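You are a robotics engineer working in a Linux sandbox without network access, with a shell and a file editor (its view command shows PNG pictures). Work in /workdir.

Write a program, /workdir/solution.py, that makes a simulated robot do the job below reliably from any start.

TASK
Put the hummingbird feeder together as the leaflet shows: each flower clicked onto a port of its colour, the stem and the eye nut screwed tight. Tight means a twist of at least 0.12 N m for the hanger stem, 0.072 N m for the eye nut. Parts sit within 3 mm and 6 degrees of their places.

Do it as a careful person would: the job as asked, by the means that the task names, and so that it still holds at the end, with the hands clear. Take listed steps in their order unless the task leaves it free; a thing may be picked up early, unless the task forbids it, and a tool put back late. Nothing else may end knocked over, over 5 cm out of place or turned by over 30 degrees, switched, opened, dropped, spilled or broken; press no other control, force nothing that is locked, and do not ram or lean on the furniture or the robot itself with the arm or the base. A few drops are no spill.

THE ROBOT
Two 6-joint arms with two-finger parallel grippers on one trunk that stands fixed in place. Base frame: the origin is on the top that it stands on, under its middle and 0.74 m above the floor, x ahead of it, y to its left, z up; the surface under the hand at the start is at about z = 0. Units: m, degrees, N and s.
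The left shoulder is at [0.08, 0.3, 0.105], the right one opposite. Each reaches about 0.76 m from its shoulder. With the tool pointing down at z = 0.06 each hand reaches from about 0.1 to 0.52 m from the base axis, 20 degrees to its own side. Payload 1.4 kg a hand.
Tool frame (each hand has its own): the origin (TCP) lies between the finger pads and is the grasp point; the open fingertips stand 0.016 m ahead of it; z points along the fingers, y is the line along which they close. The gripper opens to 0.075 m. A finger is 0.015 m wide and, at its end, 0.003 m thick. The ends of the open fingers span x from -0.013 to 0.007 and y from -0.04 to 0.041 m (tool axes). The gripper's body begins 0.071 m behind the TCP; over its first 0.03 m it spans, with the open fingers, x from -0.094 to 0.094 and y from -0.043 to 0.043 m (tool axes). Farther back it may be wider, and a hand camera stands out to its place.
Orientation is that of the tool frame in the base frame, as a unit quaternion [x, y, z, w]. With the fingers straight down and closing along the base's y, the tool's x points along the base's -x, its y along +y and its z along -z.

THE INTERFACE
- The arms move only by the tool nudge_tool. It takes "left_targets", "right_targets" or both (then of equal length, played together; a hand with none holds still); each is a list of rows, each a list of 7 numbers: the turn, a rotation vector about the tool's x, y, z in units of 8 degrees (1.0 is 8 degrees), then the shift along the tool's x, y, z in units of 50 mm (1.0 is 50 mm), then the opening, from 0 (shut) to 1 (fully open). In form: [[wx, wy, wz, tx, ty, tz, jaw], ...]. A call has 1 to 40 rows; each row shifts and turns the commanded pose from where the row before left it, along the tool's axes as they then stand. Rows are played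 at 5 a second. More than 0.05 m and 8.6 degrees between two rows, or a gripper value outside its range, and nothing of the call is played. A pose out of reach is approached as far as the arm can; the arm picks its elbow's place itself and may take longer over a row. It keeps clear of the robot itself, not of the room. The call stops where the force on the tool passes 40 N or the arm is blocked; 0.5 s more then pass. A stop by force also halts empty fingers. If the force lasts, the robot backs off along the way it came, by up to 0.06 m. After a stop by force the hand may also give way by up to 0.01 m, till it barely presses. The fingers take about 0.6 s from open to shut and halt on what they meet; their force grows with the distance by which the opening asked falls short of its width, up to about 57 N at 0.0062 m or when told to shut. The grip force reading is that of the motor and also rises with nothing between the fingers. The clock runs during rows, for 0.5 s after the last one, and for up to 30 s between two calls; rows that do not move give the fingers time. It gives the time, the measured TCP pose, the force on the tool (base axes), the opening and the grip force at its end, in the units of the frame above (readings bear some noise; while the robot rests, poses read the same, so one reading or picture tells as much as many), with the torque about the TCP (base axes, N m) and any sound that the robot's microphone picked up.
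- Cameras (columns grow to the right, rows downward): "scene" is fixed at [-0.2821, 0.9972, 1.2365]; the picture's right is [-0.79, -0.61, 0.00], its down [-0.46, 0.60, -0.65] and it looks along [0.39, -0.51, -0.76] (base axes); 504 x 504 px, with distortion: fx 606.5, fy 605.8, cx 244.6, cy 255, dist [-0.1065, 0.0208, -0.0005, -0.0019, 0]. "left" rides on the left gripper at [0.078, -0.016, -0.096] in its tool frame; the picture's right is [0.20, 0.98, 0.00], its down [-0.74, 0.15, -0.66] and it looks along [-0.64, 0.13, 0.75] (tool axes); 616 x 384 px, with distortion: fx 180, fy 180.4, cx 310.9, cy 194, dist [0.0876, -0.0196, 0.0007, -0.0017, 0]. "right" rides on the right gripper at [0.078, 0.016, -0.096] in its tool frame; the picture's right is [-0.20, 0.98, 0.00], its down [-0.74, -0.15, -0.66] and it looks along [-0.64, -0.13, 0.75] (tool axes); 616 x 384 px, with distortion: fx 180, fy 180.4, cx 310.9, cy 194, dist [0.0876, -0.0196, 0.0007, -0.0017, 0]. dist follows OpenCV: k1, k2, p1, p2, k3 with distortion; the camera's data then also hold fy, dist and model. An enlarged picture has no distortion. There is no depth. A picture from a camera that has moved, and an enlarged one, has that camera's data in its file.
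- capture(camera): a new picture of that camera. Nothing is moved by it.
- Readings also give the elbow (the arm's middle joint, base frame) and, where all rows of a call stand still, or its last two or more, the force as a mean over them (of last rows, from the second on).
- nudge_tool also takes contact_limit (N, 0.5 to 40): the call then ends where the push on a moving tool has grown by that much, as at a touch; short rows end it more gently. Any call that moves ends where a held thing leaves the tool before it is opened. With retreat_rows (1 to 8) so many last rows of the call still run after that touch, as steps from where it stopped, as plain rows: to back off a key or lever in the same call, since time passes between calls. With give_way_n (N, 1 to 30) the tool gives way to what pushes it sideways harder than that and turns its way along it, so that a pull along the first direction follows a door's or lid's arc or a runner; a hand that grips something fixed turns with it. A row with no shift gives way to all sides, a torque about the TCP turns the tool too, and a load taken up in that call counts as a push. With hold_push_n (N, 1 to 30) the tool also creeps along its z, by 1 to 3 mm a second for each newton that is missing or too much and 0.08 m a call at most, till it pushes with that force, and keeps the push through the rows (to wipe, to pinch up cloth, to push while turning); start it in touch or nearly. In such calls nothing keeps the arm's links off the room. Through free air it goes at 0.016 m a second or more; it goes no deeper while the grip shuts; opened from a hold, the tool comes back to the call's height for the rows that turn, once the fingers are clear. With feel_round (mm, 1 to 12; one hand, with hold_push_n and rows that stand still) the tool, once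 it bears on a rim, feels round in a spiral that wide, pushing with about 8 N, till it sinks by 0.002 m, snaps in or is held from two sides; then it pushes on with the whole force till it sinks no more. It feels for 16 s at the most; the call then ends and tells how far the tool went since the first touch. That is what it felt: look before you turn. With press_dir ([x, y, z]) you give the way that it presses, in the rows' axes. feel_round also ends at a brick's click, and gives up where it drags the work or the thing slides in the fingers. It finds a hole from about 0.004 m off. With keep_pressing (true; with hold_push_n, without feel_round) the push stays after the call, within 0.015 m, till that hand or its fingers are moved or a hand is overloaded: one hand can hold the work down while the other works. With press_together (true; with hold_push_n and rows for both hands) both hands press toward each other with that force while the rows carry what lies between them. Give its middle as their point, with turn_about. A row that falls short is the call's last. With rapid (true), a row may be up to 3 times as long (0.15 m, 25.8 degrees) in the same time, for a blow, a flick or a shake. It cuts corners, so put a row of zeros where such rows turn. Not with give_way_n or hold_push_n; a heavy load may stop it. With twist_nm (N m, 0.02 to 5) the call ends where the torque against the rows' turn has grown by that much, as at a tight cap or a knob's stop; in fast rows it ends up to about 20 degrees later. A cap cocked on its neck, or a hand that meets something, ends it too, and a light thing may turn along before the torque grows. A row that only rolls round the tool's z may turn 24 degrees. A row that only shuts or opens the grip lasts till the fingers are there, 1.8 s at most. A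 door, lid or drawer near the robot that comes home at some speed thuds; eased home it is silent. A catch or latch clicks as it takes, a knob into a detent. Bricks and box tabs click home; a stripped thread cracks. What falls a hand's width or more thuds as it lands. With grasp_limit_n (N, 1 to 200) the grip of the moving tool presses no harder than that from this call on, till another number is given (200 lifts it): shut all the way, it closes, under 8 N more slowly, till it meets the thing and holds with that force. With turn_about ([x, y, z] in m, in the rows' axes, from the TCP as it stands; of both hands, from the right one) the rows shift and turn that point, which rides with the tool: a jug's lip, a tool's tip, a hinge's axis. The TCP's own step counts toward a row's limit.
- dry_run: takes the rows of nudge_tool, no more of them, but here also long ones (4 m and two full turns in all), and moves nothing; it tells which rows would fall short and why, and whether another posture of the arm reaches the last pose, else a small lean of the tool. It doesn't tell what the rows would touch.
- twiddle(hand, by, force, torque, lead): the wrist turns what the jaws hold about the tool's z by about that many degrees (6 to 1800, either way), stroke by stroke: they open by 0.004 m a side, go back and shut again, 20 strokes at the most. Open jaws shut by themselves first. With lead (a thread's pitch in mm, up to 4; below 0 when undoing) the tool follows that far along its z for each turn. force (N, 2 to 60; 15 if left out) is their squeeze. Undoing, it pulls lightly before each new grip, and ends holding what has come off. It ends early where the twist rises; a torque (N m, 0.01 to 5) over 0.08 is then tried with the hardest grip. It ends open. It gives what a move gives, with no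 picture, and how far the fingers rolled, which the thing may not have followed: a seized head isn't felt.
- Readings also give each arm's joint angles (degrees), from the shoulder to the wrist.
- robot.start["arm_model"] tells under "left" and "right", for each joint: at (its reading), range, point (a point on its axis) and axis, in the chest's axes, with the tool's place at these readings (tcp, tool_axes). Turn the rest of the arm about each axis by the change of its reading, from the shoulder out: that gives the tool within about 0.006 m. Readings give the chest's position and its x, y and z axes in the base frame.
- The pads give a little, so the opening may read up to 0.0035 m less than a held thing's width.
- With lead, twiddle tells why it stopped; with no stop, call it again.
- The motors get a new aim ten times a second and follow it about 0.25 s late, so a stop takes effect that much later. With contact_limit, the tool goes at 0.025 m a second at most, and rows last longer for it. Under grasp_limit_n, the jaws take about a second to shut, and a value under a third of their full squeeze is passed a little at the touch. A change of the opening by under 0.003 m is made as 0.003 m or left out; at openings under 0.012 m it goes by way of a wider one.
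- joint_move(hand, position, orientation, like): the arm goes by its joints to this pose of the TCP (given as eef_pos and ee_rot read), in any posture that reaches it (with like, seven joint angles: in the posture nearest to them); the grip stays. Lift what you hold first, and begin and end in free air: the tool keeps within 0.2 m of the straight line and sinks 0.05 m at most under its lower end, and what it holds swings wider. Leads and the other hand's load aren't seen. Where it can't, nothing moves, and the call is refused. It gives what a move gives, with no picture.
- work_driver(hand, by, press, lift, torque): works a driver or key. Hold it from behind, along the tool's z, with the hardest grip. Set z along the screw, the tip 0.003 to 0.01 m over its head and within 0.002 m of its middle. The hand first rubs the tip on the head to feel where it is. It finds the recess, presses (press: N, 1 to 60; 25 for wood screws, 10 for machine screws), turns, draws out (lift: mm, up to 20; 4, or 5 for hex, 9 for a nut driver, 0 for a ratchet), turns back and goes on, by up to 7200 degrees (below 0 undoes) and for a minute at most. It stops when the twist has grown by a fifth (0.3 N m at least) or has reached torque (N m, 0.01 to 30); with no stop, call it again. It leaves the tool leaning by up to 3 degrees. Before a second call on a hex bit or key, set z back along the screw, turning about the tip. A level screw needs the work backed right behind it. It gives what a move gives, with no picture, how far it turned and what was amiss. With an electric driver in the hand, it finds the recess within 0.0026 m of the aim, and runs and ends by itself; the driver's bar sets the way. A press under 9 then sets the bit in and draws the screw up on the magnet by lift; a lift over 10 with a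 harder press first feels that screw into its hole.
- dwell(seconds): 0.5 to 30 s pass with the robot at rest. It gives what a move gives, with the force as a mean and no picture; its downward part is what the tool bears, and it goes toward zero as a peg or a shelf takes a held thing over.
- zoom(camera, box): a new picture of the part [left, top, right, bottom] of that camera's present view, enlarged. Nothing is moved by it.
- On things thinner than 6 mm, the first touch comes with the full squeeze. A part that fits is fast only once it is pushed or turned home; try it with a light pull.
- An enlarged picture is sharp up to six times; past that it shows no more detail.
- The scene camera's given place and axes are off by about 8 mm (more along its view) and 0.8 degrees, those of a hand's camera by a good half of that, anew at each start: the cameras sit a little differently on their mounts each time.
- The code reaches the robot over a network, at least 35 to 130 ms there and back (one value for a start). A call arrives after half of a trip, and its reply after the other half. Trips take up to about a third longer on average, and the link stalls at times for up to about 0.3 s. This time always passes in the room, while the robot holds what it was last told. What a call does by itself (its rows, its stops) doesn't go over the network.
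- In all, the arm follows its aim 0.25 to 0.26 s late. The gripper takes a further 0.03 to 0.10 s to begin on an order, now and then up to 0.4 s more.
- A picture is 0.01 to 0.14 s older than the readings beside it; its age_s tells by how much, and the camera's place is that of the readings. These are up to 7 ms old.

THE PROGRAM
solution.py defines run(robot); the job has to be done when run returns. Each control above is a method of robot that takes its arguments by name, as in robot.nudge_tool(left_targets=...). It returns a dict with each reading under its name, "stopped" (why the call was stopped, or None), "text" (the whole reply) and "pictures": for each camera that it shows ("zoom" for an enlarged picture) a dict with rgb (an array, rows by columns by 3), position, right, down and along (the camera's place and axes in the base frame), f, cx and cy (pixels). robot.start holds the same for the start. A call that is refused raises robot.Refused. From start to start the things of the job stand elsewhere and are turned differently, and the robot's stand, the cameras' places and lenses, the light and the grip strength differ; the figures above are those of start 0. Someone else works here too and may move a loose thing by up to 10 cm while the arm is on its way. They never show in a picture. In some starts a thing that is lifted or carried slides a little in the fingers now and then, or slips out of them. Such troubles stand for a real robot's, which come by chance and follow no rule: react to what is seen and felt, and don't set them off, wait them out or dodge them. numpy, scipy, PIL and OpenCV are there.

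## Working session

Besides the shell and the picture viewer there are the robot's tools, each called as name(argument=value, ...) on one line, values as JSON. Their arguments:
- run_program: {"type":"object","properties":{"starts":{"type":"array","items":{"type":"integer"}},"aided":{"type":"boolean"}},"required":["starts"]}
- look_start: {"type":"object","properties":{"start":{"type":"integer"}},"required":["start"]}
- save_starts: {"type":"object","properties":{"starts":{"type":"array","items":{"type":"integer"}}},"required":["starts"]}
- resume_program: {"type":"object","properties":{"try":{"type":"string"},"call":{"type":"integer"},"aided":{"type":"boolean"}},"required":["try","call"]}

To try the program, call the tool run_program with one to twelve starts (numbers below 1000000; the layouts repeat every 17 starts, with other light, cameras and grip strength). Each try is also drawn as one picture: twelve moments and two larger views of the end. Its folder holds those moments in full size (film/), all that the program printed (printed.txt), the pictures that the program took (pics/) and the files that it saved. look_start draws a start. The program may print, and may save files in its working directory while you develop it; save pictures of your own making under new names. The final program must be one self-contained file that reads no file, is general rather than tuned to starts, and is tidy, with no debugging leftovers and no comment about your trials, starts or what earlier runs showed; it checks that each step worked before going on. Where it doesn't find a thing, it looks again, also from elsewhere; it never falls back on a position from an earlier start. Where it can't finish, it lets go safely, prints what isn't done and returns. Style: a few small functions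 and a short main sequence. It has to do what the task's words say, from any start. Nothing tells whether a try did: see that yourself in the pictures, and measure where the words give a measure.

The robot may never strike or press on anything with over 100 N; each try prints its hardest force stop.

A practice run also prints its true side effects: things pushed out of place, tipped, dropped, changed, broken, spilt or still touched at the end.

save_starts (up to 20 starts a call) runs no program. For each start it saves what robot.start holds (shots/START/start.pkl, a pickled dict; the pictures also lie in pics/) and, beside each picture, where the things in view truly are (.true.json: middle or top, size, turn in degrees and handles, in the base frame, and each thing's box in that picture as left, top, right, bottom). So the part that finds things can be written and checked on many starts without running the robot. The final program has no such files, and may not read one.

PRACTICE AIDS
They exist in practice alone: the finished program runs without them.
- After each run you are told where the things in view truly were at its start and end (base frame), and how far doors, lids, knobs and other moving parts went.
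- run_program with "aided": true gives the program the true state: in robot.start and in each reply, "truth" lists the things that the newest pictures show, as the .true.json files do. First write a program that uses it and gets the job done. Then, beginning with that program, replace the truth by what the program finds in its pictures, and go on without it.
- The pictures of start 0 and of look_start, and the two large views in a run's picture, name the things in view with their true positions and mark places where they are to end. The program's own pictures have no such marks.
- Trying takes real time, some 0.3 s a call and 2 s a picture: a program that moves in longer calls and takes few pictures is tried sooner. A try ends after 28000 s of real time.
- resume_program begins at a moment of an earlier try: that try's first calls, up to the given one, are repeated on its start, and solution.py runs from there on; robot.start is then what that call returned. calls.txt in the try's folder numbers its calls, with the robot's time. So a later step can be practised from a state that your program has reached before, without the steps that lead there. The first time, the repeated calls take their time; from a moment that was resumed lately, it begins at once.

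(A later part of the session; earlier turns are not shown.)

```bash
cd /workdir/dev; wc -l p[1-9]*.py; cat p1_kin.py p2_shapes.py
```

```text
  152 p1_kin.py
   84 p2_shapes.py
  223 p3_vision.py
   76 p3b_cal.py
  267 p4_motion.py
  138 p5_scene.py
  246 p6_pick.py
  220 p7_mount.py
   50 p8_main.py
 1456 total
import contextlib
import heapq
import itertools
from typing import NamedTuple

import cv2
import numpy as np
from scipy.linalg import block_diag
from scipy.ndimage import gaussian_filter1d, map_coordinates
from scipy.optimize import least_squares, nnls
from scipy.spatial.transform import Rotation

# ------------------------------------------------------------------ geometry

MM = 1e-3
DEG = np.pi / 180
UP = np.array([0.0, 0.0, 1.0])


def rot(axis, angle):
    """Rotation about axis 0, 1 or 2 (x, y, z); a stack of them for an array of angles."""
    c, s = np.cos(angle), np.sin(angle)
    i, j = (axis + 1) % 3, (axis + 2) % 3
    R = np.zeros(np.shape(angle) + (3, 3))
    R[..., axis, axis] = 1
    R[..., i, i], R[..., i, j], R[..., j, i], R[..., j, j] = c, -s, s, c
    return R


def turn(vector):
    return Rotation.from_rotvec(vector).as_matrix()


def turn_vector(R):
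    return Rotation.from_matrix(R).as_rotvec()


def unit(v):
    return np.asarray(v, float) / np.linalg.norm(v, axis=-1, keepdims=True)


def pose(p=(0, 0, 0), R=np.eye(3)):
    T = np.zeros(np.shape(R)[:-2] + (4, 4))
    T[..., :3, :3], T[..., :3, 3], T[..., 3, 3] = R, p, 1
    return T


inv = np.linalg.inv


def apply(T, points):
    return np.asarray(points) @ np.swapaxes(T[..., :3, :3], -1, -2) + (T[:3, 3] if T.ndim == 2 else T[:, None, :3, 3])


def nudged(T, x):
    """T shifted by x[:3] and turned about its own origin by x[3:], both in the outer frame."""
    return pose(T[:3, 3] + x[:3], turn(x[3:]) @ T[:3, :3])


def pose_error(T, reference):
    """The shift and turn that nudge the reference to T."""
    return np.concatenate([T[..., :3, 3] - reference[..., :3, 3],
                           turn_vector(T[..., :3, :3] @ np.swapaxes(reference[..., :3, :3], -1, -2))], -1)


def lifted(T, height):
    return pose(UP * height) @ T


def swung(T, centre, angle, axis=UP):
    """T turned about the line through centre."""
    return pose(centre, turn(axis * angle)) @ pose(-np.asarray(centre)) @ T


def heading(v):
    return np.arctan2(v[1], v[0])


def wrapped(angle, period=2 * np.pi):
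    return (angle + period / 2) % period - period / 2


def first(entry):
    return entry[0]


def slant(a, b=UP):
    return np.arccos(np.clip(np.dot(a, b), -1, 1))


# ---------------------------------------------------------------- kinematics
# Joints are in radians from the posture with the upper arm upright and the tool pointing down.

SIDE = {"left": 1.0, "right": -1.0}
TOOL_DOWN = np.diag([-1.0, 1.0, -1.0])
WRIST_TO_TCP = np.array([0.044, 0.0, 0.1663])
JOINT_LOW = np.array([-140, -84, -85, -175, -84, -114]) * DEG
JOINT_HIGH = np.array([140, 114, 82, -3.5, 84, 114]) * DEG


def arm_base(hand):
    return np.array([0.06, 0.3 * SIDE[hand], 0.0])


def skeleton(hand, q):
    """Shoulder, elbow, forearm end and wrist centre, and the tool pose, for one posture or a stack."""
    q = np.asarray(q).T
    swing = rot(2, q[0])
    hand_axes = swing @ rot(1, q[1] + q[2] + q[3])
    shoulder = arm_base(hand) + swing @ [0.02, 0, 0.105]
    elbow = shoulder + swing @ rot(1, q[1]) @ [0, 0, 0.264]
    knuckle = elbow + swing @ rot(1, q[1] + q[2]) @ [0.245, 0, 0.06]
    wrist = knuckle + hand_axes @ [0, 0, -0.074]
    R = hand_axes @ rot(0, q[4]) @ rot(2, q[5]) @ TOOL_DOWN
    return shoulder, elbow, knuckle, wrist, pose(wrist + R @ WRIST_TO_TCP, R)


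def forward(hand, q):
    return skeleton(hand, q)[-1]


def inverse(hand, T, stretch=0.97):
    """Joints for a tool pose; NaN where it lies beyond the arm's length."""
    wrist = T[:3, 3] - T[:3, :3] @ WRIST_TO_TCP - arm_base(hand)
    swing = heading(wrist)
    M = rot(2, -swing) @ T[:3, :3] @ TOOL_DOWN
    pitch, side, roll = np.arctan2(M[0, 2], M[2, 2]), -np.arcsin(np.clip(M[1, 2], -1, 1)), np.arctan2(M[1, 0], M[1, 1])
    x = np.hypot(wrist[0], wrist[1]) - 0.02 + 0.074 * np.sin(pitch)
    z = wrist[2] - 0.105 + 0.074 * np.cos(pitch)
    upper, fore = 0.264, np.hypot(0.245, 0.06)
    c = (x * x + z * z - upper ** 2 - fore ** 2) / (2 * upper * fore)
    if abs(c) > stretch:
        return np.full(6, np.nan)
    bend = np.arccos(c)
    shoulder = np.arctan2(x, z) - np.arctan2(fore * np.sin(bend), upper + fore * c)
    elbow = bend - np.arctan2(0.245, 0.06)
    return np.array([swing, shoulder, elbow, pitch - shoulder - elbow, side, roll])


def joint_margin(q):
    """Degrees left to the nearest joint limit over all postures q; negative when out of reach."""
    q = np.asarray(q)
    return -90.0 if np.isnan(q).any() else min((q - JOINT_LOW).min(), (JOINT_HIGH - q).min()) / DEG


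def tool_axes(yaw, lean):
    """Tool that points down and, by lean, toward the heading yaw; the camera is then behind and below."""
    return rot(2, yaw) @ rot(1, -lean) @ TOOL_DOWN


def bearing(hand, point):
    return heading(np.asarray(point)[:2] - arm_base(hand)[:2])


# --------------------------------------------------------------------- parts
# Sizes are written in mm. A part's frame lies on the table under it, with z up.


def around(radius, n):
    return radius * rot(2, np.arange(n) * 2 * np.pi / n)[:, :2, 0]


def circle(radius, z, at=(0, 0), n=48):
    return np.c_[around(radius, n) + at, np.full(n, z)] * MM


def lathe(*profile, at=(0, 0), n=48):
    """A convex piece, turned from (radius, z) pairs."""
    return np.vstack([circle(radius, z, at, n) for radius, z in profile])


def hoop(section, n):
    """The convex pieces of a ring with the given (radius, z) section."""
    cuts = np.stack([circle(radius, z, n=n) for radius, z in section], 1)
    return [np.vstack(pair) for pair in zip(cuts, np.roll(cuts, 1, 0))]


def moved(T, pieces):
    return [apply(T, piece) for piece in pieces]


def pieces_of(shape):
    return [piece for _, pieces in shape for piece in pieces]


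class Kind(NamedTuple):
    name: str
    shape: list  # (colour, convex pieces), the lowest first, whose outline shows against what lies behind
    body: list  # (radius, bottom, top) of the cylinders that enclose it
    patch: tuple  # colour, height, inner and outer radius of its patch from above, and its least contrast
    period: float = 0  # degrees after which it looks the same again; 0 for a round thing


def flower_shape(colour, profile):
    return [(colour, [lathe(*profile, at=at, n=24) for at in around(7.3, 5)]), ("black", [circle(1.85, 11)])]


def hand_shape(width):
    """The fingers and their carriage in the tool's frame."""
    cuts = [[(x, y, z) for x in xs for y in (-0.5, thick)] for z, xs, thick in ((16.5, (-5, 7.5), 3.5), (-24, (-18, 8), 12), (-62, (-85, 9), 28))]
    cuts = np.array(cuts) * MM + (0, width / 2, 0)
    carriage = np.array(list(itertools.product((-95, 10), (-45, 45), (-62, -90)))) * MM
    return [np.vstack(cuts[k:k + 2]) * (1, side, 1) for k in (0, 1) for side in (1, -1)] + [carriage]


PETAL = [(4, 0), (6.7, 2.5), (7.6, 5.5), (7.6, 8.5), (7.3, 11)]
PORTS = [(colour, at) for colour, at in zip(["yellow", "white"] * 3, around(53, 6))]
SPOKE = np.vstack([circle(2, r, at=(0, 4), n=8)[:, [2, 0, 1]] for r in (79, 101)])
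EYE = moved(pose(UP * 28 * MM, rot(0, 90 * DEG)), hoop(around(2, 12) + (11, 0), 12))
NUT_PIECES = [lathe((11.9, 0), (13, 1.1), (13, 12.2), (4, 18.3))] + EYE
NUT_LYING = pose([-14 * MM, 0, 13 * MM], rot(1, 90 * DEG) @ rot(2, 90 * DEG))

BASIN = Kind("basin", [("white", [lathe((83, 27), (83, 30.3), n=96), lathe((74.4, 30), (74.4, 42.5), n=96)]),
                       ("yellow", [lathe((2.8, 43), (2.8, 84))])],
             [(83, 0, 43), (3, 0, 84)], ("white", 35, 0, 78, 4))
RING = Kind("perch ring", [("red", hoop(around(2.9, 12) + (101, 3), 36) + hoop([(76, 0), (76, 10.8), (79.5, 0), (79.5, 10.8)], 36)
                            + [SPOKE @ rot(2, k * 60 * DEG) for k in range(6)])],
            [(104, 0, 11)], ("red", 5, 72, 106, 20), 60)
COVER = Kind("cover", [("red", [lathe((77, 0), (79, 2.5), (76, 6), n=96), lathe((13, 6), (13, 22))])]
             + [(colour, [circle(10.2, 6, at), lathe((3.5, 6), (3.5, 14), at=at)]) for colour, at in PORTS],
             [(79, 0, 14), (13, 0, 22)], ("red", 5, 0, 77, 50), 120)
YELLOW = Kind("yellow flower", flower_shape("yellow", PETAL), [(14, 0, 11)], ("yellow", 7, 0, 12, 50), 72)
WHITE = Kind("white flower", flower_shape("white", PETAL[2:]), [(14, 0, 11)], ("white", 9, 0, 11, 8), 72)  # its foot lies in shade
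SEAL = Kind("sealing ring", [("black", [lathe((11.55, 0), (12, 0.45), (12, 7.55), (11.55, 8))])], [(12, 0, 8)], ("black", 4, 0, 10, 50))
STEM = Kind("hanger stem", [("yellow", [lathe((11.9, 0), (13, 1.1), (13, 12.5), (4, 18.3)), lathe((3.9, 18), (3.9, 66)),
                                        lathe((4, 64), (11, 67.6), (11, 70)), lathe((2.8, 70), (2.8, 121))])],
            [(13, 0, 18), (4, 0, 121), (11, 64, 70)], ("yellow", 7, 0, 11, 35))
GUARD = Kind("rain guard", [("green", [lathe((60, 0), (60, 1), (12, 19), n=96), lathe((12, 19), (12, 28))])],
             [(60, 0, 8), (40, 0, 16), (12, 0, 28)], ("green", 3, 0, 58, 30))
MOAT = Kind("ant moat", [("red", [lathe((26, 0), (28, 1.5), (28, 26))])], [(28, 0, 27)], ("red", 13, 0, 25, 35))
NUT = Kind("eye nut", [("yellow", NUT_PIECES)], [(13, 0, 41)], ("yellow", 14, 0, 12, 30), 180)
LYING_NUTS = [Kind("lying nut", [("yellow", moved(NUT_LYING @ pose(R=rot(2, roll * DEG)), NUT_PIECES))],
                   [(22, 0, 26)], ("yellow", 13, 0, 18, 25), 360) for roll in range(0, 180, 30)]
FLOWERS = [YELLOW, WHITE]
LARGE = [COVER, BASIN, RING, GUARD, MOAT]
KIT = LARGE + [STEM] + [YELLOW] * 3 + [LYING_NUTS[0], SEAL] + [WHITE] * 3
```

```bash
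cd /workdir/dev; cat p3_vision.py p3b_cal.py
```

```text
# -------------------------------------------------------------------- vision

# How far a part may be from where it is expected: shift and turn along its x, y and z.
ROUGHLY = (0.02, 0.02, 0.015, 0.06, 0.06, 0.5)
ON_TABLE = (0.02, 0.02, 0.003, 0.015, 0.015, 0.5)
SHADES = {"red": lambda r, g, b: r - g, "green": lambda r, g, b: g - r, "yellow": lambda r, g, b: np.minimum(r, g) - b,
          "white": lambda r, g, b: np.minimum(r, g), "black": lambda r, g, b: -np.maximum(np.maximum(r, g), b)}


class Picture:
    """An undistorted picture with the pose of its camera, and the arm and posture it was taken from."""

    def __init__(self, data, camera, hand=None, q=None):
        self.rgb, self.camera, self.hand, self.q = data["rgb"], camera, hand, q
        self.f, self.centre = data["f"], np.array([data["cx"], data["cy"]])
        self.size = np.array(self.rgb.shape[1::-1])
        self.dark = self.shade("black") > -65
        self.screen = np.zeros(self.dark.shape, np.uint8)  # where the hand, or what it holds, hides the view

    def shade(self, colour):
        """How much of a colour each pixel has."""
        return SHADES[colour](*np.float32(cv2.split(self.rgb)))

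    def hide(self, pieces, T):
        self.screen = self.screen | silhouette(self, pieces, T)[2]

    def pixels(self, points):
        P = apply(inv(self.camera), points)
        return P[..., :2] / np.maximum(P[..., 2:], 0.01) * self.f + self.centre

    def ray(self, pixel):
        return unit(self.camera[:3, :3] @ np.r_[(pixel - self.centre) / self.f, 1])

    def inside(self, pixels, border=3):
        return ((pixels > border) & (pixels < self.size - 1 - border)).all(-1)


def sample(image, pixels, order=1):
    return map_coordinates(image, [pixels[..., 1], pixels[..., 0]], order=order, mode="nearest")


def silhouette(picture, pieces, T):
    """The pieces' corners in space, the two ends of each side of their outlines, and the mask that they cover."""
    points = apply(T, np.vstack(pieces))
    pixels = picture.pixels(points).astype(np.float32)
    mask, sides, first = np.zeros(picture.dark.shape, np.uint8), [], 0
    for piece in pieces:
        hull = first + cv2.convexHull(pixels[first:first + len(piece)], returnPoints=False)[:, 0]
        cv2.fillConvexPoly(mask, np.int32(pixels[hull] * 16), 1, shift=4)
        sides.append([hull, np.r_[hull[1:], hull[0]]])
        first += len(piece)
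    return points, np.hstack(sides), mask


def outline(picture, pieces, T, screen):
    """Points along the part of the pieces' outline that is in view, its outward normals, the points' spacing in pixels,
    and the screen with the pieces added."""
    points, (a, b), mask = silhouette(picture, pieces, T)
    side = picture.pixels(points[b]) - picture.pixels(points[a])
    length = np.linalg.norm(side, axis=1) + 1e-9
    run = np.cumsum(length)
    spacing = np.clip(run[-1] / 150, 1.5, 6)
    along = np.arange(0.5, run[-1], spacing)
    k = np.searchsorted(run, along)
    points = points[b[k]] + (points[a[k]] - points[b[k]]) * ((run[k] - along) / length[k])[:, None]
    normals = side[k, ::-1] * (1, -1) / length[k, None]
    beside = picture.pixels(points) + 2 * normals
    keep = picture.inside(beside) & (sample(mask | screen, beside, 0) == 0)
    return points[keep], normals[keep], spacing, mask | screen


def edge_offsets(picture, colour, pixels, normals, reach):
    """How far along each normal the colour ends, and whether it clearly does; NaN where a finger is in the way."""
    steps = np.arange(-reach - 2, reach + 2.1, 0.5)
    profile = sample(picture.shade(colour), pixels[:, None] + normals[:, None] * steps[:, None])
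    fall = -2 * gaussian_filter1d(profile, 2, axis=1, order=1)
    k = 2 + np.argmax((fall * np.exp(-0.5 * (steps / reach) ** 2))[:, 2:-2], axis=1)
    before, peak, after = (fall[np.arange(len(k)), k + d] for d in (-1, 0, 1))
    offsets = steps[k] + 0.25 * np.clip((before - after) / np.minimum(before - 2 * peak + after, -1e-6), -2, 2)
    if colour != "black":
        hidden = sample(picture.dark, pixels + normals * (offsets[:, None] + 3), 0) | sample(picture.dark, pixels - normals, 0)
        offsets[hidden] = np.nan
    return offsets, peak > 4


def fit(picture, shape, guess, spread, doubt=0.008):
    """Pull a shape onto its edges in the picture, from a guess that is off by up to doubt.
    Gives the pose, its covariance and the share of the outline that lies on an edge."""
    T, axes = guess, block_diag(guess[:3, :3], guess[:3, :3], 1)
    prior = axes * np.r_[spread, 0.3] ** -2 @ axes.T
    zoom = picture.f / np.linalg.norm(apply(T, np.vstack(shape[-1][1]).mean(0)) - picture.camera[:3, 3])  # pixels per m
    for reach in np.geomspace(np.clip(doubt * zoom, 3, 40), 2.5, 6):
        samples, screen = [], picture.screen
        for colour, pieces in reversed(shape):
            points, normals, spacing, screen = outline(picture, pieces, T, screen)
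            if not colour:
                continue
            offset, strong = edge_offsets(picture, colour, picture.pixels(points), normals, reach)
            P = apply(inv(picture.camera), points)
            push = np.c_[normals, -(normals * P[:, :2]).sum(1) / P[:, 2]] * picture.f / P[:, 2:] @ picture.camera[:3, :3].T
            samples.append((np.c_[push, np.cross(points - T[:3, 3], push), np.ones(len(P))], offset, strong, np.full(len(P), spacing)))
        slopes, offsets, clear, lengths = map(np.concatenate, zip(*samples))
        shown = ~np.isnan(offsets)
        J, y = slopes[shown & clear], offsets[shown & clear]
        drift, step = np.r_[pose_error(T, guess), 0], np.zeros(7)
        for scale in np.geomspace(reach, reach / 4, 4):
            weight = 1 / (1 + ((y - J @ step) / scale) ** 2) / (scale ** 2 * max(0.5, len(y) / 150))
            information = J.T * weight @ J + prior
            step = np.linalg.solve(information, J.T * weight @ y - prior @ drift)
        T = nudged(T, step[:6])
    on_edge = lengths[shown & clear] @ (abs(y - J @ step) < min(0.6 + 0.5 * MM * zoom, 2.1))
    return T, inv(information)[:6, :6], on_edge / max(lengths @ shown, 22)


def best_turn(picture, kind, guess):
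    """The turn about z and the small shift that put most of a part's colours where the picture has them."""
    shifts = np.mgrid[-2:3, -2:3, :1].reshape(3, -1).T * (3.5 if kind.period == 360 else 2) * MM
    turns = rot(2, np.arange(-kind.period / 2, kind.period / 2, min(kind.period / 12, 10)) * DEG)
    poses = guess @ pose(shifts, turns[:, None].repeat(len(shifts), 1)).reshape(-1, 4, 4)
    score = 0
    for colour, pieces in (entry for entry in kind.shape if entry[0]):
        marks = np.vstack([0.3 * p.mean(0) + 0.7 * p[::1 + sum(map(len, pieces)) // 60] for p in pieces])
        score = score + sample(picture.shade(colour), picture.pixels(apply(poses, marks)), 0).mean(1)
    return poses[np.argmax(score)]


def match(picture, kind, guess, spread, doubt=0.008):
    """Fit a part whose turn about z is not known."""
    if 0 < kind.period < 360:
        guess = fit(picture, kind.shape[:1], guess, spread, doubt)[0]
    if kind.period:
        guess, doubt = best_turn(picture, kind, guess), 0.004
    return fit(picture, kind.shape, guess, spread, doubt)


def centre_on_dot(picture, guess, doubt):
    """Shift a flower in its own plane to where its black middle shows; its outline is easily lost in shadows."""
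    poses = guess @ np.array([pose((x, y, 0)) for x, y in itertools.product(np.arange(-doubt, doubt, 0.0006), repeat=2)])
    middle, ring = (sample(picture.shade("black"), picture.pixels(apply(poses, circle(radius, 11, n=8)))) for radius in (0.8, 3.5))
    contrast = middle.min(1) - ring.max(1)
    T, covariance, score = fit(picture, YELLOW.shape[1:], poses[contrast.argmax()], (0.001, 0.001, 1e-5, 1e-4, 1e-4, 1e-4), 0.001)
    return T, covariance, score * (contrast.max() > 20)


def patch_votes(picture, kind, grid, cell):
    """For each cell of a grid on the table, how clearly a patch like the part stands out there from plain surroundings."""
    colour, height, inner, outer, least = kind.patch
    points = grid + UP * height * MM
    pixels = picture.pixels(points).astype(np.float32)
    valid = picture.inside(pixels) & (unit(picture.camera[:3, 3] - points)[..., 2] > 0.4)
    robot = cv2.remap(np.uint8(picture.dark), pixels, None, cv2.INTER_NEAREST)
    if colour == "black":
        robot = cv2.morphologyEx(robot, cv2.MORPH_OPEN, np.ones((11, 11)))
    shade, valid = cv2.remap(picture.shade(colour), pixels, None, cv2.INTER_LINEAR), np.float32(valid & (robot == 0))
    n = int((outer + 20) * MM / cell)
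    radius = np.hypot(*np.mgrid[-n:n + 1, -n:n + 1]) * cell / MM

    def means(zone, *images):
        share, *sums = (cv2.filter2D(valid * image, -1, np.float32(zone / zone.sum())) for image in (1, *images))
        return [np.where(share > 0.5, total / np.maximum(share, 0.1), np.nan) for total in sums]

    around_it, square = means((radius > outer + 7) & (radius < outer + 20), shade, shade ** 2)
    contrast = means((radius >= inner) & (radius <= outer), shade)[0] - around_it
    return np.nan_to_num(contrast / (abs(contrast) + least + 2 * np.sqrt(abs(square - around_it ** 2))) - 0.15)


def patches(pictures, kind, centre, reach, most):
    """The places within reach of centre where the pictures best agree on a patch like the part."""
    outer = kind.patch[3] * MM
    cell = max(0.003, outer / 14)
    margin = int((outer + 0.02) / cell)
    x, y = (np.arange(-n, n + 1) * cell for n in np.int32(np.full(2, reach) / cell) + margin)
    grid = np.dstack(np.meshgrid(centre[0] + x, centre[1] + y, 0))
    inner = np.s_[margin:-margin, margin:-margin]
    votes, grid, found = sum(patch_votes(picture, kind, grid, cell) for picture in pictures)[inner], grid[inner], []
    while len(found) < most and votes.max() > 0:
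        found.append(grid[np.unravel_index(votes.argmax(), votes.shape)])
        votes[np.linalg.norm(grid - found[-1], axis=-1) < outer + 0.015] = 0
    return found


def stands_alone(picture, kind, T):
    """Whether what was fitted has the part's hue and lies on a plain surface."""
    mask = silhouette(picture, kind.shape[0][1], T)[2]
    width = max(2, int(0.004 * picture.f / np.linalg.norm(T[:3, 3] - picture.camera[:3, 3])))
    near, far = (cv2.dilate(mask, np.ones((3, 3)), iterations=k * width) for k in (1, 3))
    band = picture.rgb[(far > near) & ~picture.dark]
    if len(band) < 10 or not mask.any():
        return False
    plain = np.ptp(band, axis=1) < 0.25 * band.max(1)
    if plain.mean() < 0.5:
        return False
    r, g, b = np.median(picture.rgb[(mask > 0) & (~picture.dark | (kind is SEAL))], axis=0) / np.median(band[plain], axis=0)
    return {"yellow": 0.86 < g / r < 1.05 if kind is YELLOW else 0.65 < g / r < 0.89, "red": g < 0.6 * r, "green": g > 1.3 * r,
            "white": min(r, g, b) > 0.85, "black": max(r, g, b) < 0.5}[kind.patch[0]]


def detect(picture, kind, centre, reach, most, spread=ON_TABLE):
    """Pose, covariance and score of each likely part of a kind within reach of centre."""
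    fits = [match(picture, kind, pose(place), spread) for place in patches([picture], kind, centre, reach, most)]
    return [(T, covariance, score) for T, covariance, score in fits
            if score > 0.55 and abs(T[2, 3]) < 3 * spread[2] and stands_alone(picture, kind, T)]


LEAFLET_SLOPE = np.arctan2(0.143, 0.265)
LEAFLET_PRINT = {"red": [(150, 58), (150, 128), (50, 120), (-52, 35), (-52, 120), (-150, 120), (-52, 232), (-150, 218), (48, 27)],
                 "green": [(150, 24), (-50, 65), (-148, 155), (-138, 52), (-165, 52)]}


def find_leaflet(pictures):
    """The pose of the middle of the leaflet's front edge, from the red and green of its drawings."""
    tries = np.mgrid[0.34:0.7:0.015, -0.5:0.7:0.012, -0.35:0.36:0.07].reshape(3, -1).T
    for finer in (0.3, 0.1, 0):
        poses, score = pose(tries * (1, 1, 0), rot(2, tries[:, 2])), 0
        for colour, marks in LEAFLET_PRINT.items():
            points = apply(poses, np.insert(marks, 0, 0, axis=1) * MM @ rot(1, LEAFLET_SLOPE).T)
            for picture in pictures:
                pixels = picture.pixels(points)
                score = score + (np.clip(sample(picture.shade(colour), pixels, 0), 0, 50) * picture.inside(pixels)).sum(1)
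        tries = tries[np.argmax(score)] + np.mgrid[-5:6, -5:6, -5:6].reshape(3, -1).T * finer * np.array([0.015, 0.012, 0.07])
    return poses[np.argmax(score)]


# --------------------------------------------------------------- calibration
# Per arm: six joint offsets, then the shift and turn of its base, then those of its camera.

USUAL_ERRORS = np.r_[np.zeros(10), -0.9 * DEG, np.zeros(7)]
ERROR_SPREAD = np.r_[np.array([0.5, 0.5, 0.8, 2.5, 1.2, 2]) * DEG, np.array([10, 3, 3]) * MM, np.array([0.2, 0.25, 0.05]) * DEG,
                     np.full(3, 5 * MM), np.full(3, 0.35 * DEG)]
FINGERTIPS = np.array([[6.1, -39, 13.7], [6.1, 39, 13.7]]) * MM


def true_stand(hand, errors):
    return nudged(pose(arm_base(hand)), errors[6:12]) @ pose(-arm_base(hand))


def true_tool(hand, errors, q):
    return true_stand(hand, errors) @ forward(hand, q + errors[:6])


def camera_mount(hand, errors):
    right, along = unit([0.2025 * SIDE[hand], 0.9793, 0]), unit([-0.6423, 0.1324 * SIDE[hand], 0.755])
    axes = Rotation.from_matrix(np.c_[right, np.cross(along, right), along]).as_matrix()
    return nudged(pose([0.078, -0.0162 * SIDE[hand], -0.0965], axes), errors[12:])


class Sighting(NamedTuple):
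    hand: str
    q: np.ndarray
    seen: np.ndarray  # the part's pose in the camera's frame
    weight: np.ndarray  # turns its errors of place and tilt into standard deviations


def sighting(picture, T, covariance):
    floor = np.diag(np.r_[[1 * MM] * 3, [0.3 * DEG] * 2] ** 2)
    return Sighting(picture.hand, picture.q, inv(picture.camera) @ T, inv(np.linalg.cholesky(covariance[:5, :5] + floor)))


def calibrate(groups, tips):
    """The arms' errors that make all sightings of each part (a group) agree on one upright pose on the table."""
    index = np.repeat(np.arange(len(groups)), [len(group) for group in groups])
    hands, q, seen, weight = map(np.array, zip(*itertools.chain(*groups)))

    def unpack(x):
        return dict(zip(SIDE, USUAL_ERRORS + ERROR_SPREAD * x.reshape(2, -1)))

    def poses(errors):
        T = np.zeros_like(seen)
        for hand, e in errors.items():
            T[hands == hand] = true_tool(hand, e, q[hands == hand]) @ camera_mount(hand, e) @ seen[hands == hand]
        return T

    def misfit(x):
        errors = unpack(x[:36])
        T = poses(errors)
        off = np.c_[T[:, :2, 3] - x[36:].reshape(-1, 2)[index] / 100, T[:, 2, 3], -T[:, 1, 2], T[:, 0, 2]]
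        off = (weight @ off[..., None])[..., 0]
        size = (off ** 2).sum(1, keepdims=True) / 10 + 1e-9
        tip_off = [(unit(apply(inv(camera_mount(hand, errors[hand])), FINGERTIPS)) - rays).ravel() / 0.001 for hand, rays in tips.items()]
        return np.hstack([(off * np.sqrt(np.log1p(size) / size)).ravel(), *tip_off, x[:36]])

    T = poses(unpack(np.zeros(36)))
    x = np.r_[np.zeros(36), np.ravel([np.median(T[index == k, :2, 3], axis=0) * 100 for k in range(len(groups))])]
    x = least_squares(misfit, x, max_nfev=40, ftol=1e-4).x
    return unpack(x[:36]), x[36:].reshape(-1, 2) / 100


def fingertip_rays(pictures):
    """The directions of the open fingers' two tips, from pictures of them before different backgrounds."""
    picture, rays = pictures[0], []
    light = np.max([-p.shade("black") for p in pictures], axis=0)
    dark = light < np.dot(np.percentile(light, (3, 50)), (0.6, 0.4))
    _, labels, stats, _ = cv2.connectedComponentsWithStats(cv2.morphologyEx(np.uint8(dark), cv2.MORPH_OPEN, np.ones((3, 3))))
    for finger in sorted(1 + np.argsort(stats[1:, cv2.CC_STAT_AREA])[-2:], key=lambda k: stats[k, cv2.CC_STAT_LEFT]):
        end = np.argwhere(labels == finger)[:int(picture.f ** 2 / 4000), ::-1]
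        rays.append(np.r_[(end.mean(0) - picture.centre) / picture.f, 1])
    return unit(rays)
```

```bash
cd /workdir/dev; cat p4_motion.py p5_scene.py
```

```text
# -------------------------------------------------------------------- motion

FULL_OPENING = 0.075
STIFFNESS = np.array([80, 85, 80, 10, 10, 10])  # N m per radian


def friction(q):
    """How far each joint trails its aim; the shoulder's share grows with its load."""
    return np.array([0.34, max(0.55, 0.85 + np.sin(q[1])), 0.86, 0.74, 0.62, 0.62]) * DEG


def yielding(hand, q, force):
    """How far the joints give when the tool pushes with a force."""
    T = forward(hand, q)
    return pose_error(forward(hand, q + np.eye(6) * 1e-5), T)[:, :3] @ force / 1e-5 / STIFFNESS


class Failed(Exception):
    """A step did not work out."""


class Arm:
    """One arm: its readings, corrected by its calibration, and its moves by postures."""

    def __init__(self, robot, hand):
        self.robot, self.hand, self.errors = robot, hand, USUAL_ERRORS
        self.read(robot.start)
        self.aim, self.way, self.push, self.opening = self.q, np.zeros(6), 0.0, FULL_OPENING
        self.held, self.grip, self.held_width = None, None, 0.0  # the part in the fingers, its pose in the tool's frame and its width

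    def read(self, reply):
        self.reply, self.width = reply, reply[self.hand + "_width"]
        axes = Rotation.from_quat(reply[self.hand + "_ee_rot"]).as_matrix()
        self.q = inverse(self.hand, pose(reply[self.hand + "_eef_pos"], axes), stretch=1)

    def tool(self, q=None):
        return true_tool(self.hand, self.errors, self.q if q is None else q)

    def camera(self, q=None):
        return self.tool(q) @ camera_mount(self.hand, self.errors)

    def joints(self, T):
        return inverse(self.hand, inv(true_stand(self.hand, self.errors)) @ T) - self.errors[:6]

    def row(self, aim):
        """The row from the present aim to another."""
        step = inv(forward(self.hand, self.aim)) @ forward(self.hand, aim)
        return np.r_[turn_vector(step[:3, :3]) / (8 * DEG), step[:3, 3] / 0.05, self.opening / FULL_OPENING].tolist()

    def rows(self, postures, pushes):
        """Rows that lead each joint by as much as it trails, and by as much as it gives under a downward push."""
        rest, rows = self.q, []
        for q, push in zip(postures, np.broadcast_to(pushes, len(postures))):
            moving, give = (abs(q - rest) > 0.1 * DEG) | ((q - rest) * self.way > 0.01 * DEG), yielding(self.hand, q, -UP)
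            self.way, rest = np.where(moving, np.sign(q - rest), self.way), np.where(moving, q, rest)
            aim = np.where(moving, q + friction(q) * self.way, self.aim - give * self.push) + give * push
            rows.append(self.row(aim))
            self.aim, self.push = aim, push
        return rows

    def may_be_at(self, T):
        """Whether the robot finds the tool pose clear of its own body."""
        return "no clear posture" not in self.robot.dry_run(**{self.hand + "_targets": [self.row(self.joints(T))]})["text"]

    def photo(self, points=None, margin=0.0):
        """A picture of the whole view, or one enlarged to show the points with a margin round them."""
        centre = half = np.array([308.0, 192.0])
        if points is not None:
            P = np.vstack([apply(inv(self.camera()), points) + offset for offset in np.r_[np.eye(3), -np.eye(3)] * margin])
            pixels = 190 * P[:, :2] / np.maximum(P[:, 2:], 0.01)
            shown = (abs(pixels) < 1.1 * centre).all(1)
            pixels = centre + pixels[shown | ~shown.any()]
            half = half * np.clip((np.ptp(pixels, axis=0) / 2 / half).max(), 1 / 5, 1)
            centre = np.clip((pixels.min(0) + pixels.max(0)) / 2, half, 2 * centre - half)
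        data = self.robot.zoom(camera=self.hand, box=np.r_[centre - half, centre + half].round().tolist())["pictures"]["zoom"]
        picture = Picture(data, self.camera(), self.hand, self.q)
        picture.hide(hand_shape(self.width), self.tool())
        return picture


def play(moves, touching=False, push=0.0, **options):
    """Run postures, given as lists of one length by arm, and note where the arms got to."""
    robot = next(iter(moves)).robot
    reply = robot.nudge_tool(**{arm.hand + "_targets": arm.rows(postures, push) for arm, postures in moves.items()}, **options)
    cut_short = bool(reply["stopped"]) or "out of reach" in reply["text"]
    for arm in moves:
        before = arm.q
        arm.read(reply)
        if cut_short or not touching:
            slid = cut_short | ((arm.q - before) * arm.way > 0.15 * DEG)
            lag = friction(arm.q)
            arm.aim, arm.push = arm.q + np.where(slid, lag * arm.way, np.clip(arm.aim - arm.q, -lag, lag)), 0.0
        if arm.held and arm.opening == 0 and arm.width < 0.4 * arm.held_width:
            part, arm.held = arm.held, None
            part.pose, part.lost = pose(arm.tool()[:3, 3] * (1, 1, 0)), True
            raise Failed("the %s slipped out of the fingers" % part.kind.name)
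    return reply


def paced(hand, corners, speed):
    """Postures at one row's distance along straight lines between joint postures, slowing toward the end."""
    path = np.vstack([np.linspace(a, b, 12) for a, b in zip(corners, corners[1:])])
    T = forward(hand, path)
    steps = pose_error(T[1:], T[:-1])
    rows = np.maximum(np.linalg.norm(steps[:, :3], axis=1) / 0.05, np.linalg.norm(steps[:, 3:], axis=1) / (11 * DEG)) / speed
    run = np.r_[0, np.cumsum(rows + 1e-9)]
    left = np.r_[0, 0.15, 0.5, np.arange(1.1, run[-1], 1)]
    return np.array([np.interp(run[-1] - left[left < run[-1]][::-1], run, joint) for joint in path.T]).T


def sweep(routes, speed=1.0, touching=False):
    """Move arms together through their routes' postures."""
    paths = {arm: paced(arm.hand, [arm.q, *route], speed) for arm, route in routes.items()}
    n = max(map(len, paths.values())) + 1
    for first in range(0, n, 40):
        rows = np.arange(first, min(first + 40, n))
        reply = play({arm: path[np.minimum(rows, len(path) - 1)] for arm, path in paths.items()}, touching, rapid=True)
        if reply["stopped"]:
            break
    return reply


def between(A, B, n):
    """n poses on the straight way from A to B."""
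    return [nudged(A, pose_error(B, A) * k / n) for k in range(1, n + 1)]


def slide(arm, T, speed=0.3, touching=False):
    """Move the tool along a straight line."""
    route = [arm.joints(P) for P in between(arm.tool(), T, 4)]
    if joint_margin(route) < -2.5:
        raise Failed("out of the %s arm's reach" % arm.hand)
    return sweep({arm: route}, speed, touching)


def creep(arm, T, point, touching=False):
    """Bring a point of the tool's frame to its place for the pose T with no joint turning back, since that is never exact."""
    weights, now = np.array([1, 1, 1, 0.02, 0.02, 0.005]), arm.tool() @ pose(point)
    slopes = pose_error(arm.tool(arm.q + np.diag(arm.way) * 1e-4) @ pose(point), now) / 1e-4
    steps = nnls((slopes * weights).T, pose_error(T @ pose(point), now) * weights)[0]
    return sweep({arm: [arm.q + steps * arm.way]}, 0.15, touching)


def press(arm, push):
    """Change the downward push of a resting tool, in N."""
    pushes = np.r_[np.linspace(arm.push, push, 2 + int(abs(push - arm.push) / 4)), push]
    return play({arm: [arm.q] * len(pushes)}, True, pushes, rapid=True)


def set_jaws(arm, opening, **options):
    arm.opening = min(opening, FULL_OPENING)
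    return play({arm: [arm.q]}, True, **options)


# ----------------------------------------------------------------- clearance

# The robot's fixed parts, with the room that it keeps round them, as rods: two ends and a radius.
STANDS = [((0, 0, 0), (0, 0, 0.034), 0.055), ((0.01, 0, 0.1), (-0.19, 0, 0.56), 0.03)] + [
    (arm_base(hand) + a, arm_base(hand) + b, radius) for hand in SIDE
    for a, b, radius in [((0, 0, 0), (0, 0, 0.068), 0.07), ((0, -0.07, 0.018), (0, 0.07, 0.018), 0.04)]]


def hand_spheres(hand, opening):
    """Spheres (x, y, z, radius) in the tool's frame that enclose the hand; the two fingertips come first."""
    y = opening / 2 / MM
    finger = [(0, y + 2, 11, 5), (-3, y + 4, -4, 10), (-8, y + 8, -25, 15), (-10, y + 12, -52, 19), (-40, y + 12, -54, 19),
              (-75, y + 10, -66, 16), (-44, 30, -82, 33)]
    body = [(-44, 0, -120, 35), (-44, 0, -170, 55), (40, -8 * SIDE[hand], -110, 13), (85, -17 * SIDE[hand], -104, 22)]
    return np.array([(a, side * b, c, r) for a, b, c, r in finger for side in (1, -1)] + body) * MM


def arm_spheres(arm, q, opening, carried=()):
    """Centres and radii of spheres round the hand, what it carries and the forearm, for a stack of postures."""
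    _, elbow, knuckle, wrist, _ = skeleton(arm.hand, q)
    spheres = np.vstack([hand_spheres(arm.hand, opening), *carried])
    links = [elbow + (knuckle - elbow) * share for share in np.linspace(0, 1, 5)] + [wrist]
    return np.hstack([apply(arm.tool(q), spheres[:, :3]), np.stack(links, 1)]), np.r_[spheres[:, 3], [0.045] * len(links)]


def part_spheres(kind, grip):
    rims = [circle(radius, z, n=6 + int(radius / 5)) for radius, *ends in kind.body for z in ends]
    return [np.insert(apply(grip, rim), 3, 0, axis=1) for rim in rims]


def gap_to_rod(points, a, b, radius):
    rod = np.subtract(b, a)
    share = np.clip(((points - a) * rod).sum(-1) / (rod ** 2).sum(-1), 0, 1)
    return np.linalg.norm(points - a - share[..., None] * rod, axis=-1) - radius


def clearance(scene, arm, q, opening, carried=(), ignore=(), other_posture=None):
    """For each posture, the least gap to the things, the robot itself and, but for the fingers' ends, the table."""
    q = np.atleast_2d(q)
    points, radii = arm_spheres(arm, q, opening, carried)
    shoulder, elbow = (joint[:, None] for joint in skeleton(arm.hand, q)[:2])
    gaps = [(gap_to_rod(points, *rod) + radii) / 2 + 0.01 for rod in STANDS]  # these are rough, and count half
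    gaps.append(points[..., 2] + 0.02 * (radii < 0.012))
    gaps.append(np.where(np.arange(len(radii)) < len(radii) - 6, gap_to_rod(points, shoulder, elbow, 0.038), 1))
    other = scene.other(arm)
    other_posture = other.q if other_posture is None else other_posture
    centres, sizes = arm_spheres(other, other_posture[None], other.opening)
    gaps.append((np.linalg.norm(points[:, :, None] - centres[0, 6:], axis=-1) - sizes[6:]).min(-1) - 0.02)
    gaps.append(gap_to_rod(points, *skeleton(other.hand, other_posture)[:2], 0.05))
    x, y, z = np.moveaxis(apply(inv(scene.leaflet), points), -1, 0)
    gaps.append(np.max([z * np.sin(LEAFLET_SLOPE) - x * np.cos(LEAFLET_SLOPE), abs(y) - 0.215, z - 0.27, x - 0.2], axis=0))
    for part in set(scene.parts) - {arm.held, *ignore}:
        x, y, z = np.moveaxis(points - part.place, -1, 0)
        for radius, bottom, top in np.array(part.kind.body) * MM:
            gaps.append(np.hypot(np.maximum(np.hypot(x, y) - radius, 0), np.maximum(np.maximum(bottom - z, z - top), 0)))
    return (np.min(gaps, axis=0) - radii).min(1)


def free_route(scene, arm, goal, room):
    """The shortest of many routes to a posture that keeps the given room, or else the one that comes nearest to that."""
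    carried = part_spheres(arm.held.kind, arm.grip) if arm.held else ()
    ends = clearance(scene, arm, [arm.q, goal], arm.opening, carried)

    def shortfall(route):
        path = paced(arm.hand, [arm.q, *route], 0.4)
        tips = arm.tool(path)[:, :3, 3]
        wanted = np.min([ends[k] - 0.002 + 0.25 * np.linalg.norm(tips - arm.tool(q)[:3, 3], axis=1) for k, q in enumerate((arm.q, goal))], axis=0)
        return (np.minimum(wanted, room) - clearance(scene, arm, path, arm.opening, carried)).max(initial=0)

    routes = [[goal]]
    for size in np.linspace(0.03, 1, 150):
        rise = size * (np.array([0, -25, -12, 10, 0, 0]) + scene.random.normal(size=(2, 6)) * (12, 15, 15, 20, 8, 30)) * DEG
        share = np.sort(scene.random.random(2) * 2 - 0.5).clip(0, 1)[:, None]
        routes.append([*np.clip(arm.q + (goal - arm.q) * share + rise, JOINT_LOW, JOINT_HIGH), goal])
    best = np.inf, None
    for route in routes:
        best = min(best, (shortfall(route), route), key=first)
        if best[0] <= 0:
            break
    if best[0] > room - 0.01:
        raise Failed("no free way for the %s arm" % arm.hand)
    return best[1]


def travel(scene, arm, goal, speed=1.0):
    """Go to a posture round whatever is in the way, more widely if the robot holds the arm up."""
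    for room in (0.025, 0.04, 0.055):
        sweep({arm: free_route(scene, arm, goal, room)}, speed)
        if abs(arm.q - goal).max() < 5 * DEG:
            return
    raise Failed("the %s arm is held up" % arm.hand)


def parked(arm):
    return np.array([45 * SIDE[arm.hand], -10, 8, -10, 0, 0]) * DEG


def park(scene, arm):
    if abs(arm.q - parked(arm)).max() > 5 * DEG:
        travel(scene, arm, parked(arm))


def awkwardness(scene, arm, T, opening, rise=0.04, carried=(), ignore=()):
    """How badly a tool pose, and the way down to it, suit an arm; infinite where they cannot be had."""
    q = np.array([arm.joints(lifted(T, height)) for height in (0, rise)])
    margin, lean = joint_margin(q), slant(-T[:3, 2]) / DEG
    if margin < 0 or lean > 88:
        return np.inf
    gap = clearance(scene, arm, q, opening, carried, ignore, parked(scene.other(arm))).min()
    return np.inf if gap < -0.002 else (max(0, 0.02 - gap) * 250 + max(0, 9 - margin) / 4 + lean / 15
                                        + (q[0, 5] / (70 * DEG)) ** 2 + max(0, -15 - q[0, 2] / DEG) / 8)


# --------------------------------------------------------------------- scene


class Part:
    def __init__(self, kind, T, lost=False):
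        self.kind, self.pose, self.lost = kind, T, lost
        self.source = T  # where it was last picked up

    @property
    def place(self):
        return self.pose[:3, 3]

    @property
    def radius(self):
        return max(self.kind.body)[0] * MM

    def corners(self):
        return apply(self.pose, np.vstack(pieces_of(self.kind.shape)))


def apart(a, b):
    return np.linalg.norm(np.asarray(a)[:2] - np.asarray(b)[:2])


def look_out(azimuth, roll=0):
    """A posture high over the table with the tool pointing down."""
    return np.array([azimuth, 0, 0, -6, 0, roll]) * DEG


class Scene:
    """The two arms and what they have seen."""

    def __init__(self, robot):
        self.parts, self.leaflet, self.feeder = [], None, None
        self.free_ports = list(range(len(PORTS)))
        self.random, self.setbacks = np.random.default_rng(0), 0  # plans vary more with each failure of a step
        self.left, self.right = self.arms = Arm(robot, "left"), Arm(robot, "right")

    def other(self, arm):
        return self.right if arm is self.left else self.left

    def of(self, kind):
        return [part for part in self.parts if part.kind.name == kind.name]

    def calibrate(self, groups, tips, pictures):
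        errors, places = calibrate(groups, tips)
        for arm in self.arms:
            arm.errors = errors[arm.hand]
            for picture in pictures:
                if picture.hand == arm.hand:
                    picture.camera = arm.camera(picture.q)
        return places

    def room(self, places, among):
        """How far places on the table lie from the robot's feet, the leaflet and the given parts."""
        x, y, _ = np.transpose(apply(inv(self.leaflet), places))
        places = np.asarray(places)[..., :2]
        gaps = [np.maximum(-0.005 - x, abs(y) - 0.215), np.linalg.norm(places, axis=-1) - 0.06,
                (abs(abs(places) - (0.06, 0.3)) - (0.04, 0.105)).max(-1)]
        return np.min(gaps + [np.linalg.norm(places - part.place[:2], axis=-1) - part.radius for part in among], axis=0)

    def has_room_for(self, kind, place, among):
        """Whether a part could lie there."""
        return self.room(place, []) > 0 and all(apart(place, part.place) > 0.85 * (part.radius + max(kind.body)[0] * MM) for part in among)


def gather(scene, pictures, kinds, known=(), spread=ON_TABLE):
    """The parts of the given kinds that the pictures show best, each with its sightings."""
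    found = {}
    for kind, wanted in itertools.groupby(kinds):
        count, candidates = len(list(wanted)), []
        places = [place for place in patches(pictures, kind, (0.3, 0), (0.45, 0.88), 30) if scene.has_room_for(kind, place, [*known, *found])]
        for place in places[:count + 3]:
            views = sorted((p for p in pictures if p.inside(p.pixels(place))), key=lambda p: apart(p.camera[:3, 3], place))
            seen = [(score, T, sighting(picture, T, covariance)) for picture in views[:9]
                    for T, covariance, score in detect(picture, kind, place, 4 * spread[2], 1, spread)]
            if sum(entry[0] - 0.6 for entry in seen) > 0.25:
                candidates.append(sorted(seen, key=lambda entry: -entry[0]))
        for seen in sorted(candidates, key=lambda seen: -sum(entry[0] - 0.6 for entry in seen))[:count]:
            T = seen[0][1]
            found[Part(kind, pose(T[:3, 3] * (1, 1, 0), rot(2, heading(T[:, 0]))))] = [entry[2] for entry in seen]
    return found


def look_round(scene, azimuths, pictures, tips):
    rolls = [-90, 0, 90]
    for pair in azimuths:
        for roll in rolls:
            sweep({arm: [look_out(azimuth, roll)] for arm, azimuth in zip(scene.arms, pair)}, 1.2)
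            for arm in scene.arms:
                pictures.append(arm.photo())
                if roll == 0:
                    tips[arm.hand].append(arm.photo(apply(arm.tool(), FINGERTIPS), 0.018))
        rolls.reverse()


def survey(scene):
    """Look over the table with both hands, calibrate the arms on what they see, and note where everything lies."""
    sweep({arm: [arm.q + np.array([0, -9, -3, 2, 0, 0]) * DEG, look_out(arm.q[0] / DEG), look_out(0)] for arm in scene.arms})
    pictures, tips = [], {"left": [], "right": []}
    for azimuths in ([(-55, -55), (0, 0), (55, 55)], [(100, 28), (28, -28), (-28, -100)]):
        look_round(scene, azimuths, pictures, tips)
        rays = {hand: fingertip_rays(tips[hand][-3:]) for hand in tips}
        scene.leaflet = find_leaflet(pictures)
        scene.calibrate(gather(scene, pictures, LARGE, spread=ROUGHLY).values(), rays, pictures)
        scene.leaflet = find_leaflet(pictures)
        found = gather(scene, pictures, KIT)
        for part, place in zip(found, scene.calibrate(found.values(), rays, pictures)):
            part.pose[:2, 3] = place
        scene.parts = list(found)
        if len(found) == len(KIT):
            break
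    for kind in KIT:
        if len(scene.of(kind)) < KIT.count(kind):
            scene.parts.append(Part(kind, pose(), lost=True))
    scene.feeder = scene.of(BASIN)[0]


def search(scene, part):
    """Find a part again by looking down from one side after another, first round where it was."""
    others = [other for other in scene.parts if other is not part and not other.lost]
    kinds = [NUT, *LYING_NUTS[::2]] if part.kind in [NUT, *LYING_NUTS] else [part.kind]
    views = [(arm, look_out(azimuth, roll)) for arm in scene.arms for azimuth in range(-100, 101, 25) for roll in (-90, 0, 90)]
    views = [(arm, q) for arm, q in views if clearance(scene, arm, q, FULL_OPENING, other_posture=parked(scene.other(arm))) > 0.015]
    views.sort(key=lambda view: apart(apply(view[0].tool(view[1]), (0.02, 0, 0.2)), part.place))
    pictures = []
    for arm, q in views[:6] + views[6::3]:
        park(scene, scene.other(arm))
        arm.opening = FULL_OPENING
        travel(scene, arm, q)
        pictures.append(arm.photo())
        for found in (found for kind in kinds for found in gather(scene, pictures, [kind], others)):
            if len(pictures) > 4 or apart(found.place, part.place) < 0.2:
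                part.kind, part.pose, part.lost = found.kind, found.pose, False
                return
    raise Failed("the %s cannot be found" % part.kind.name)
```

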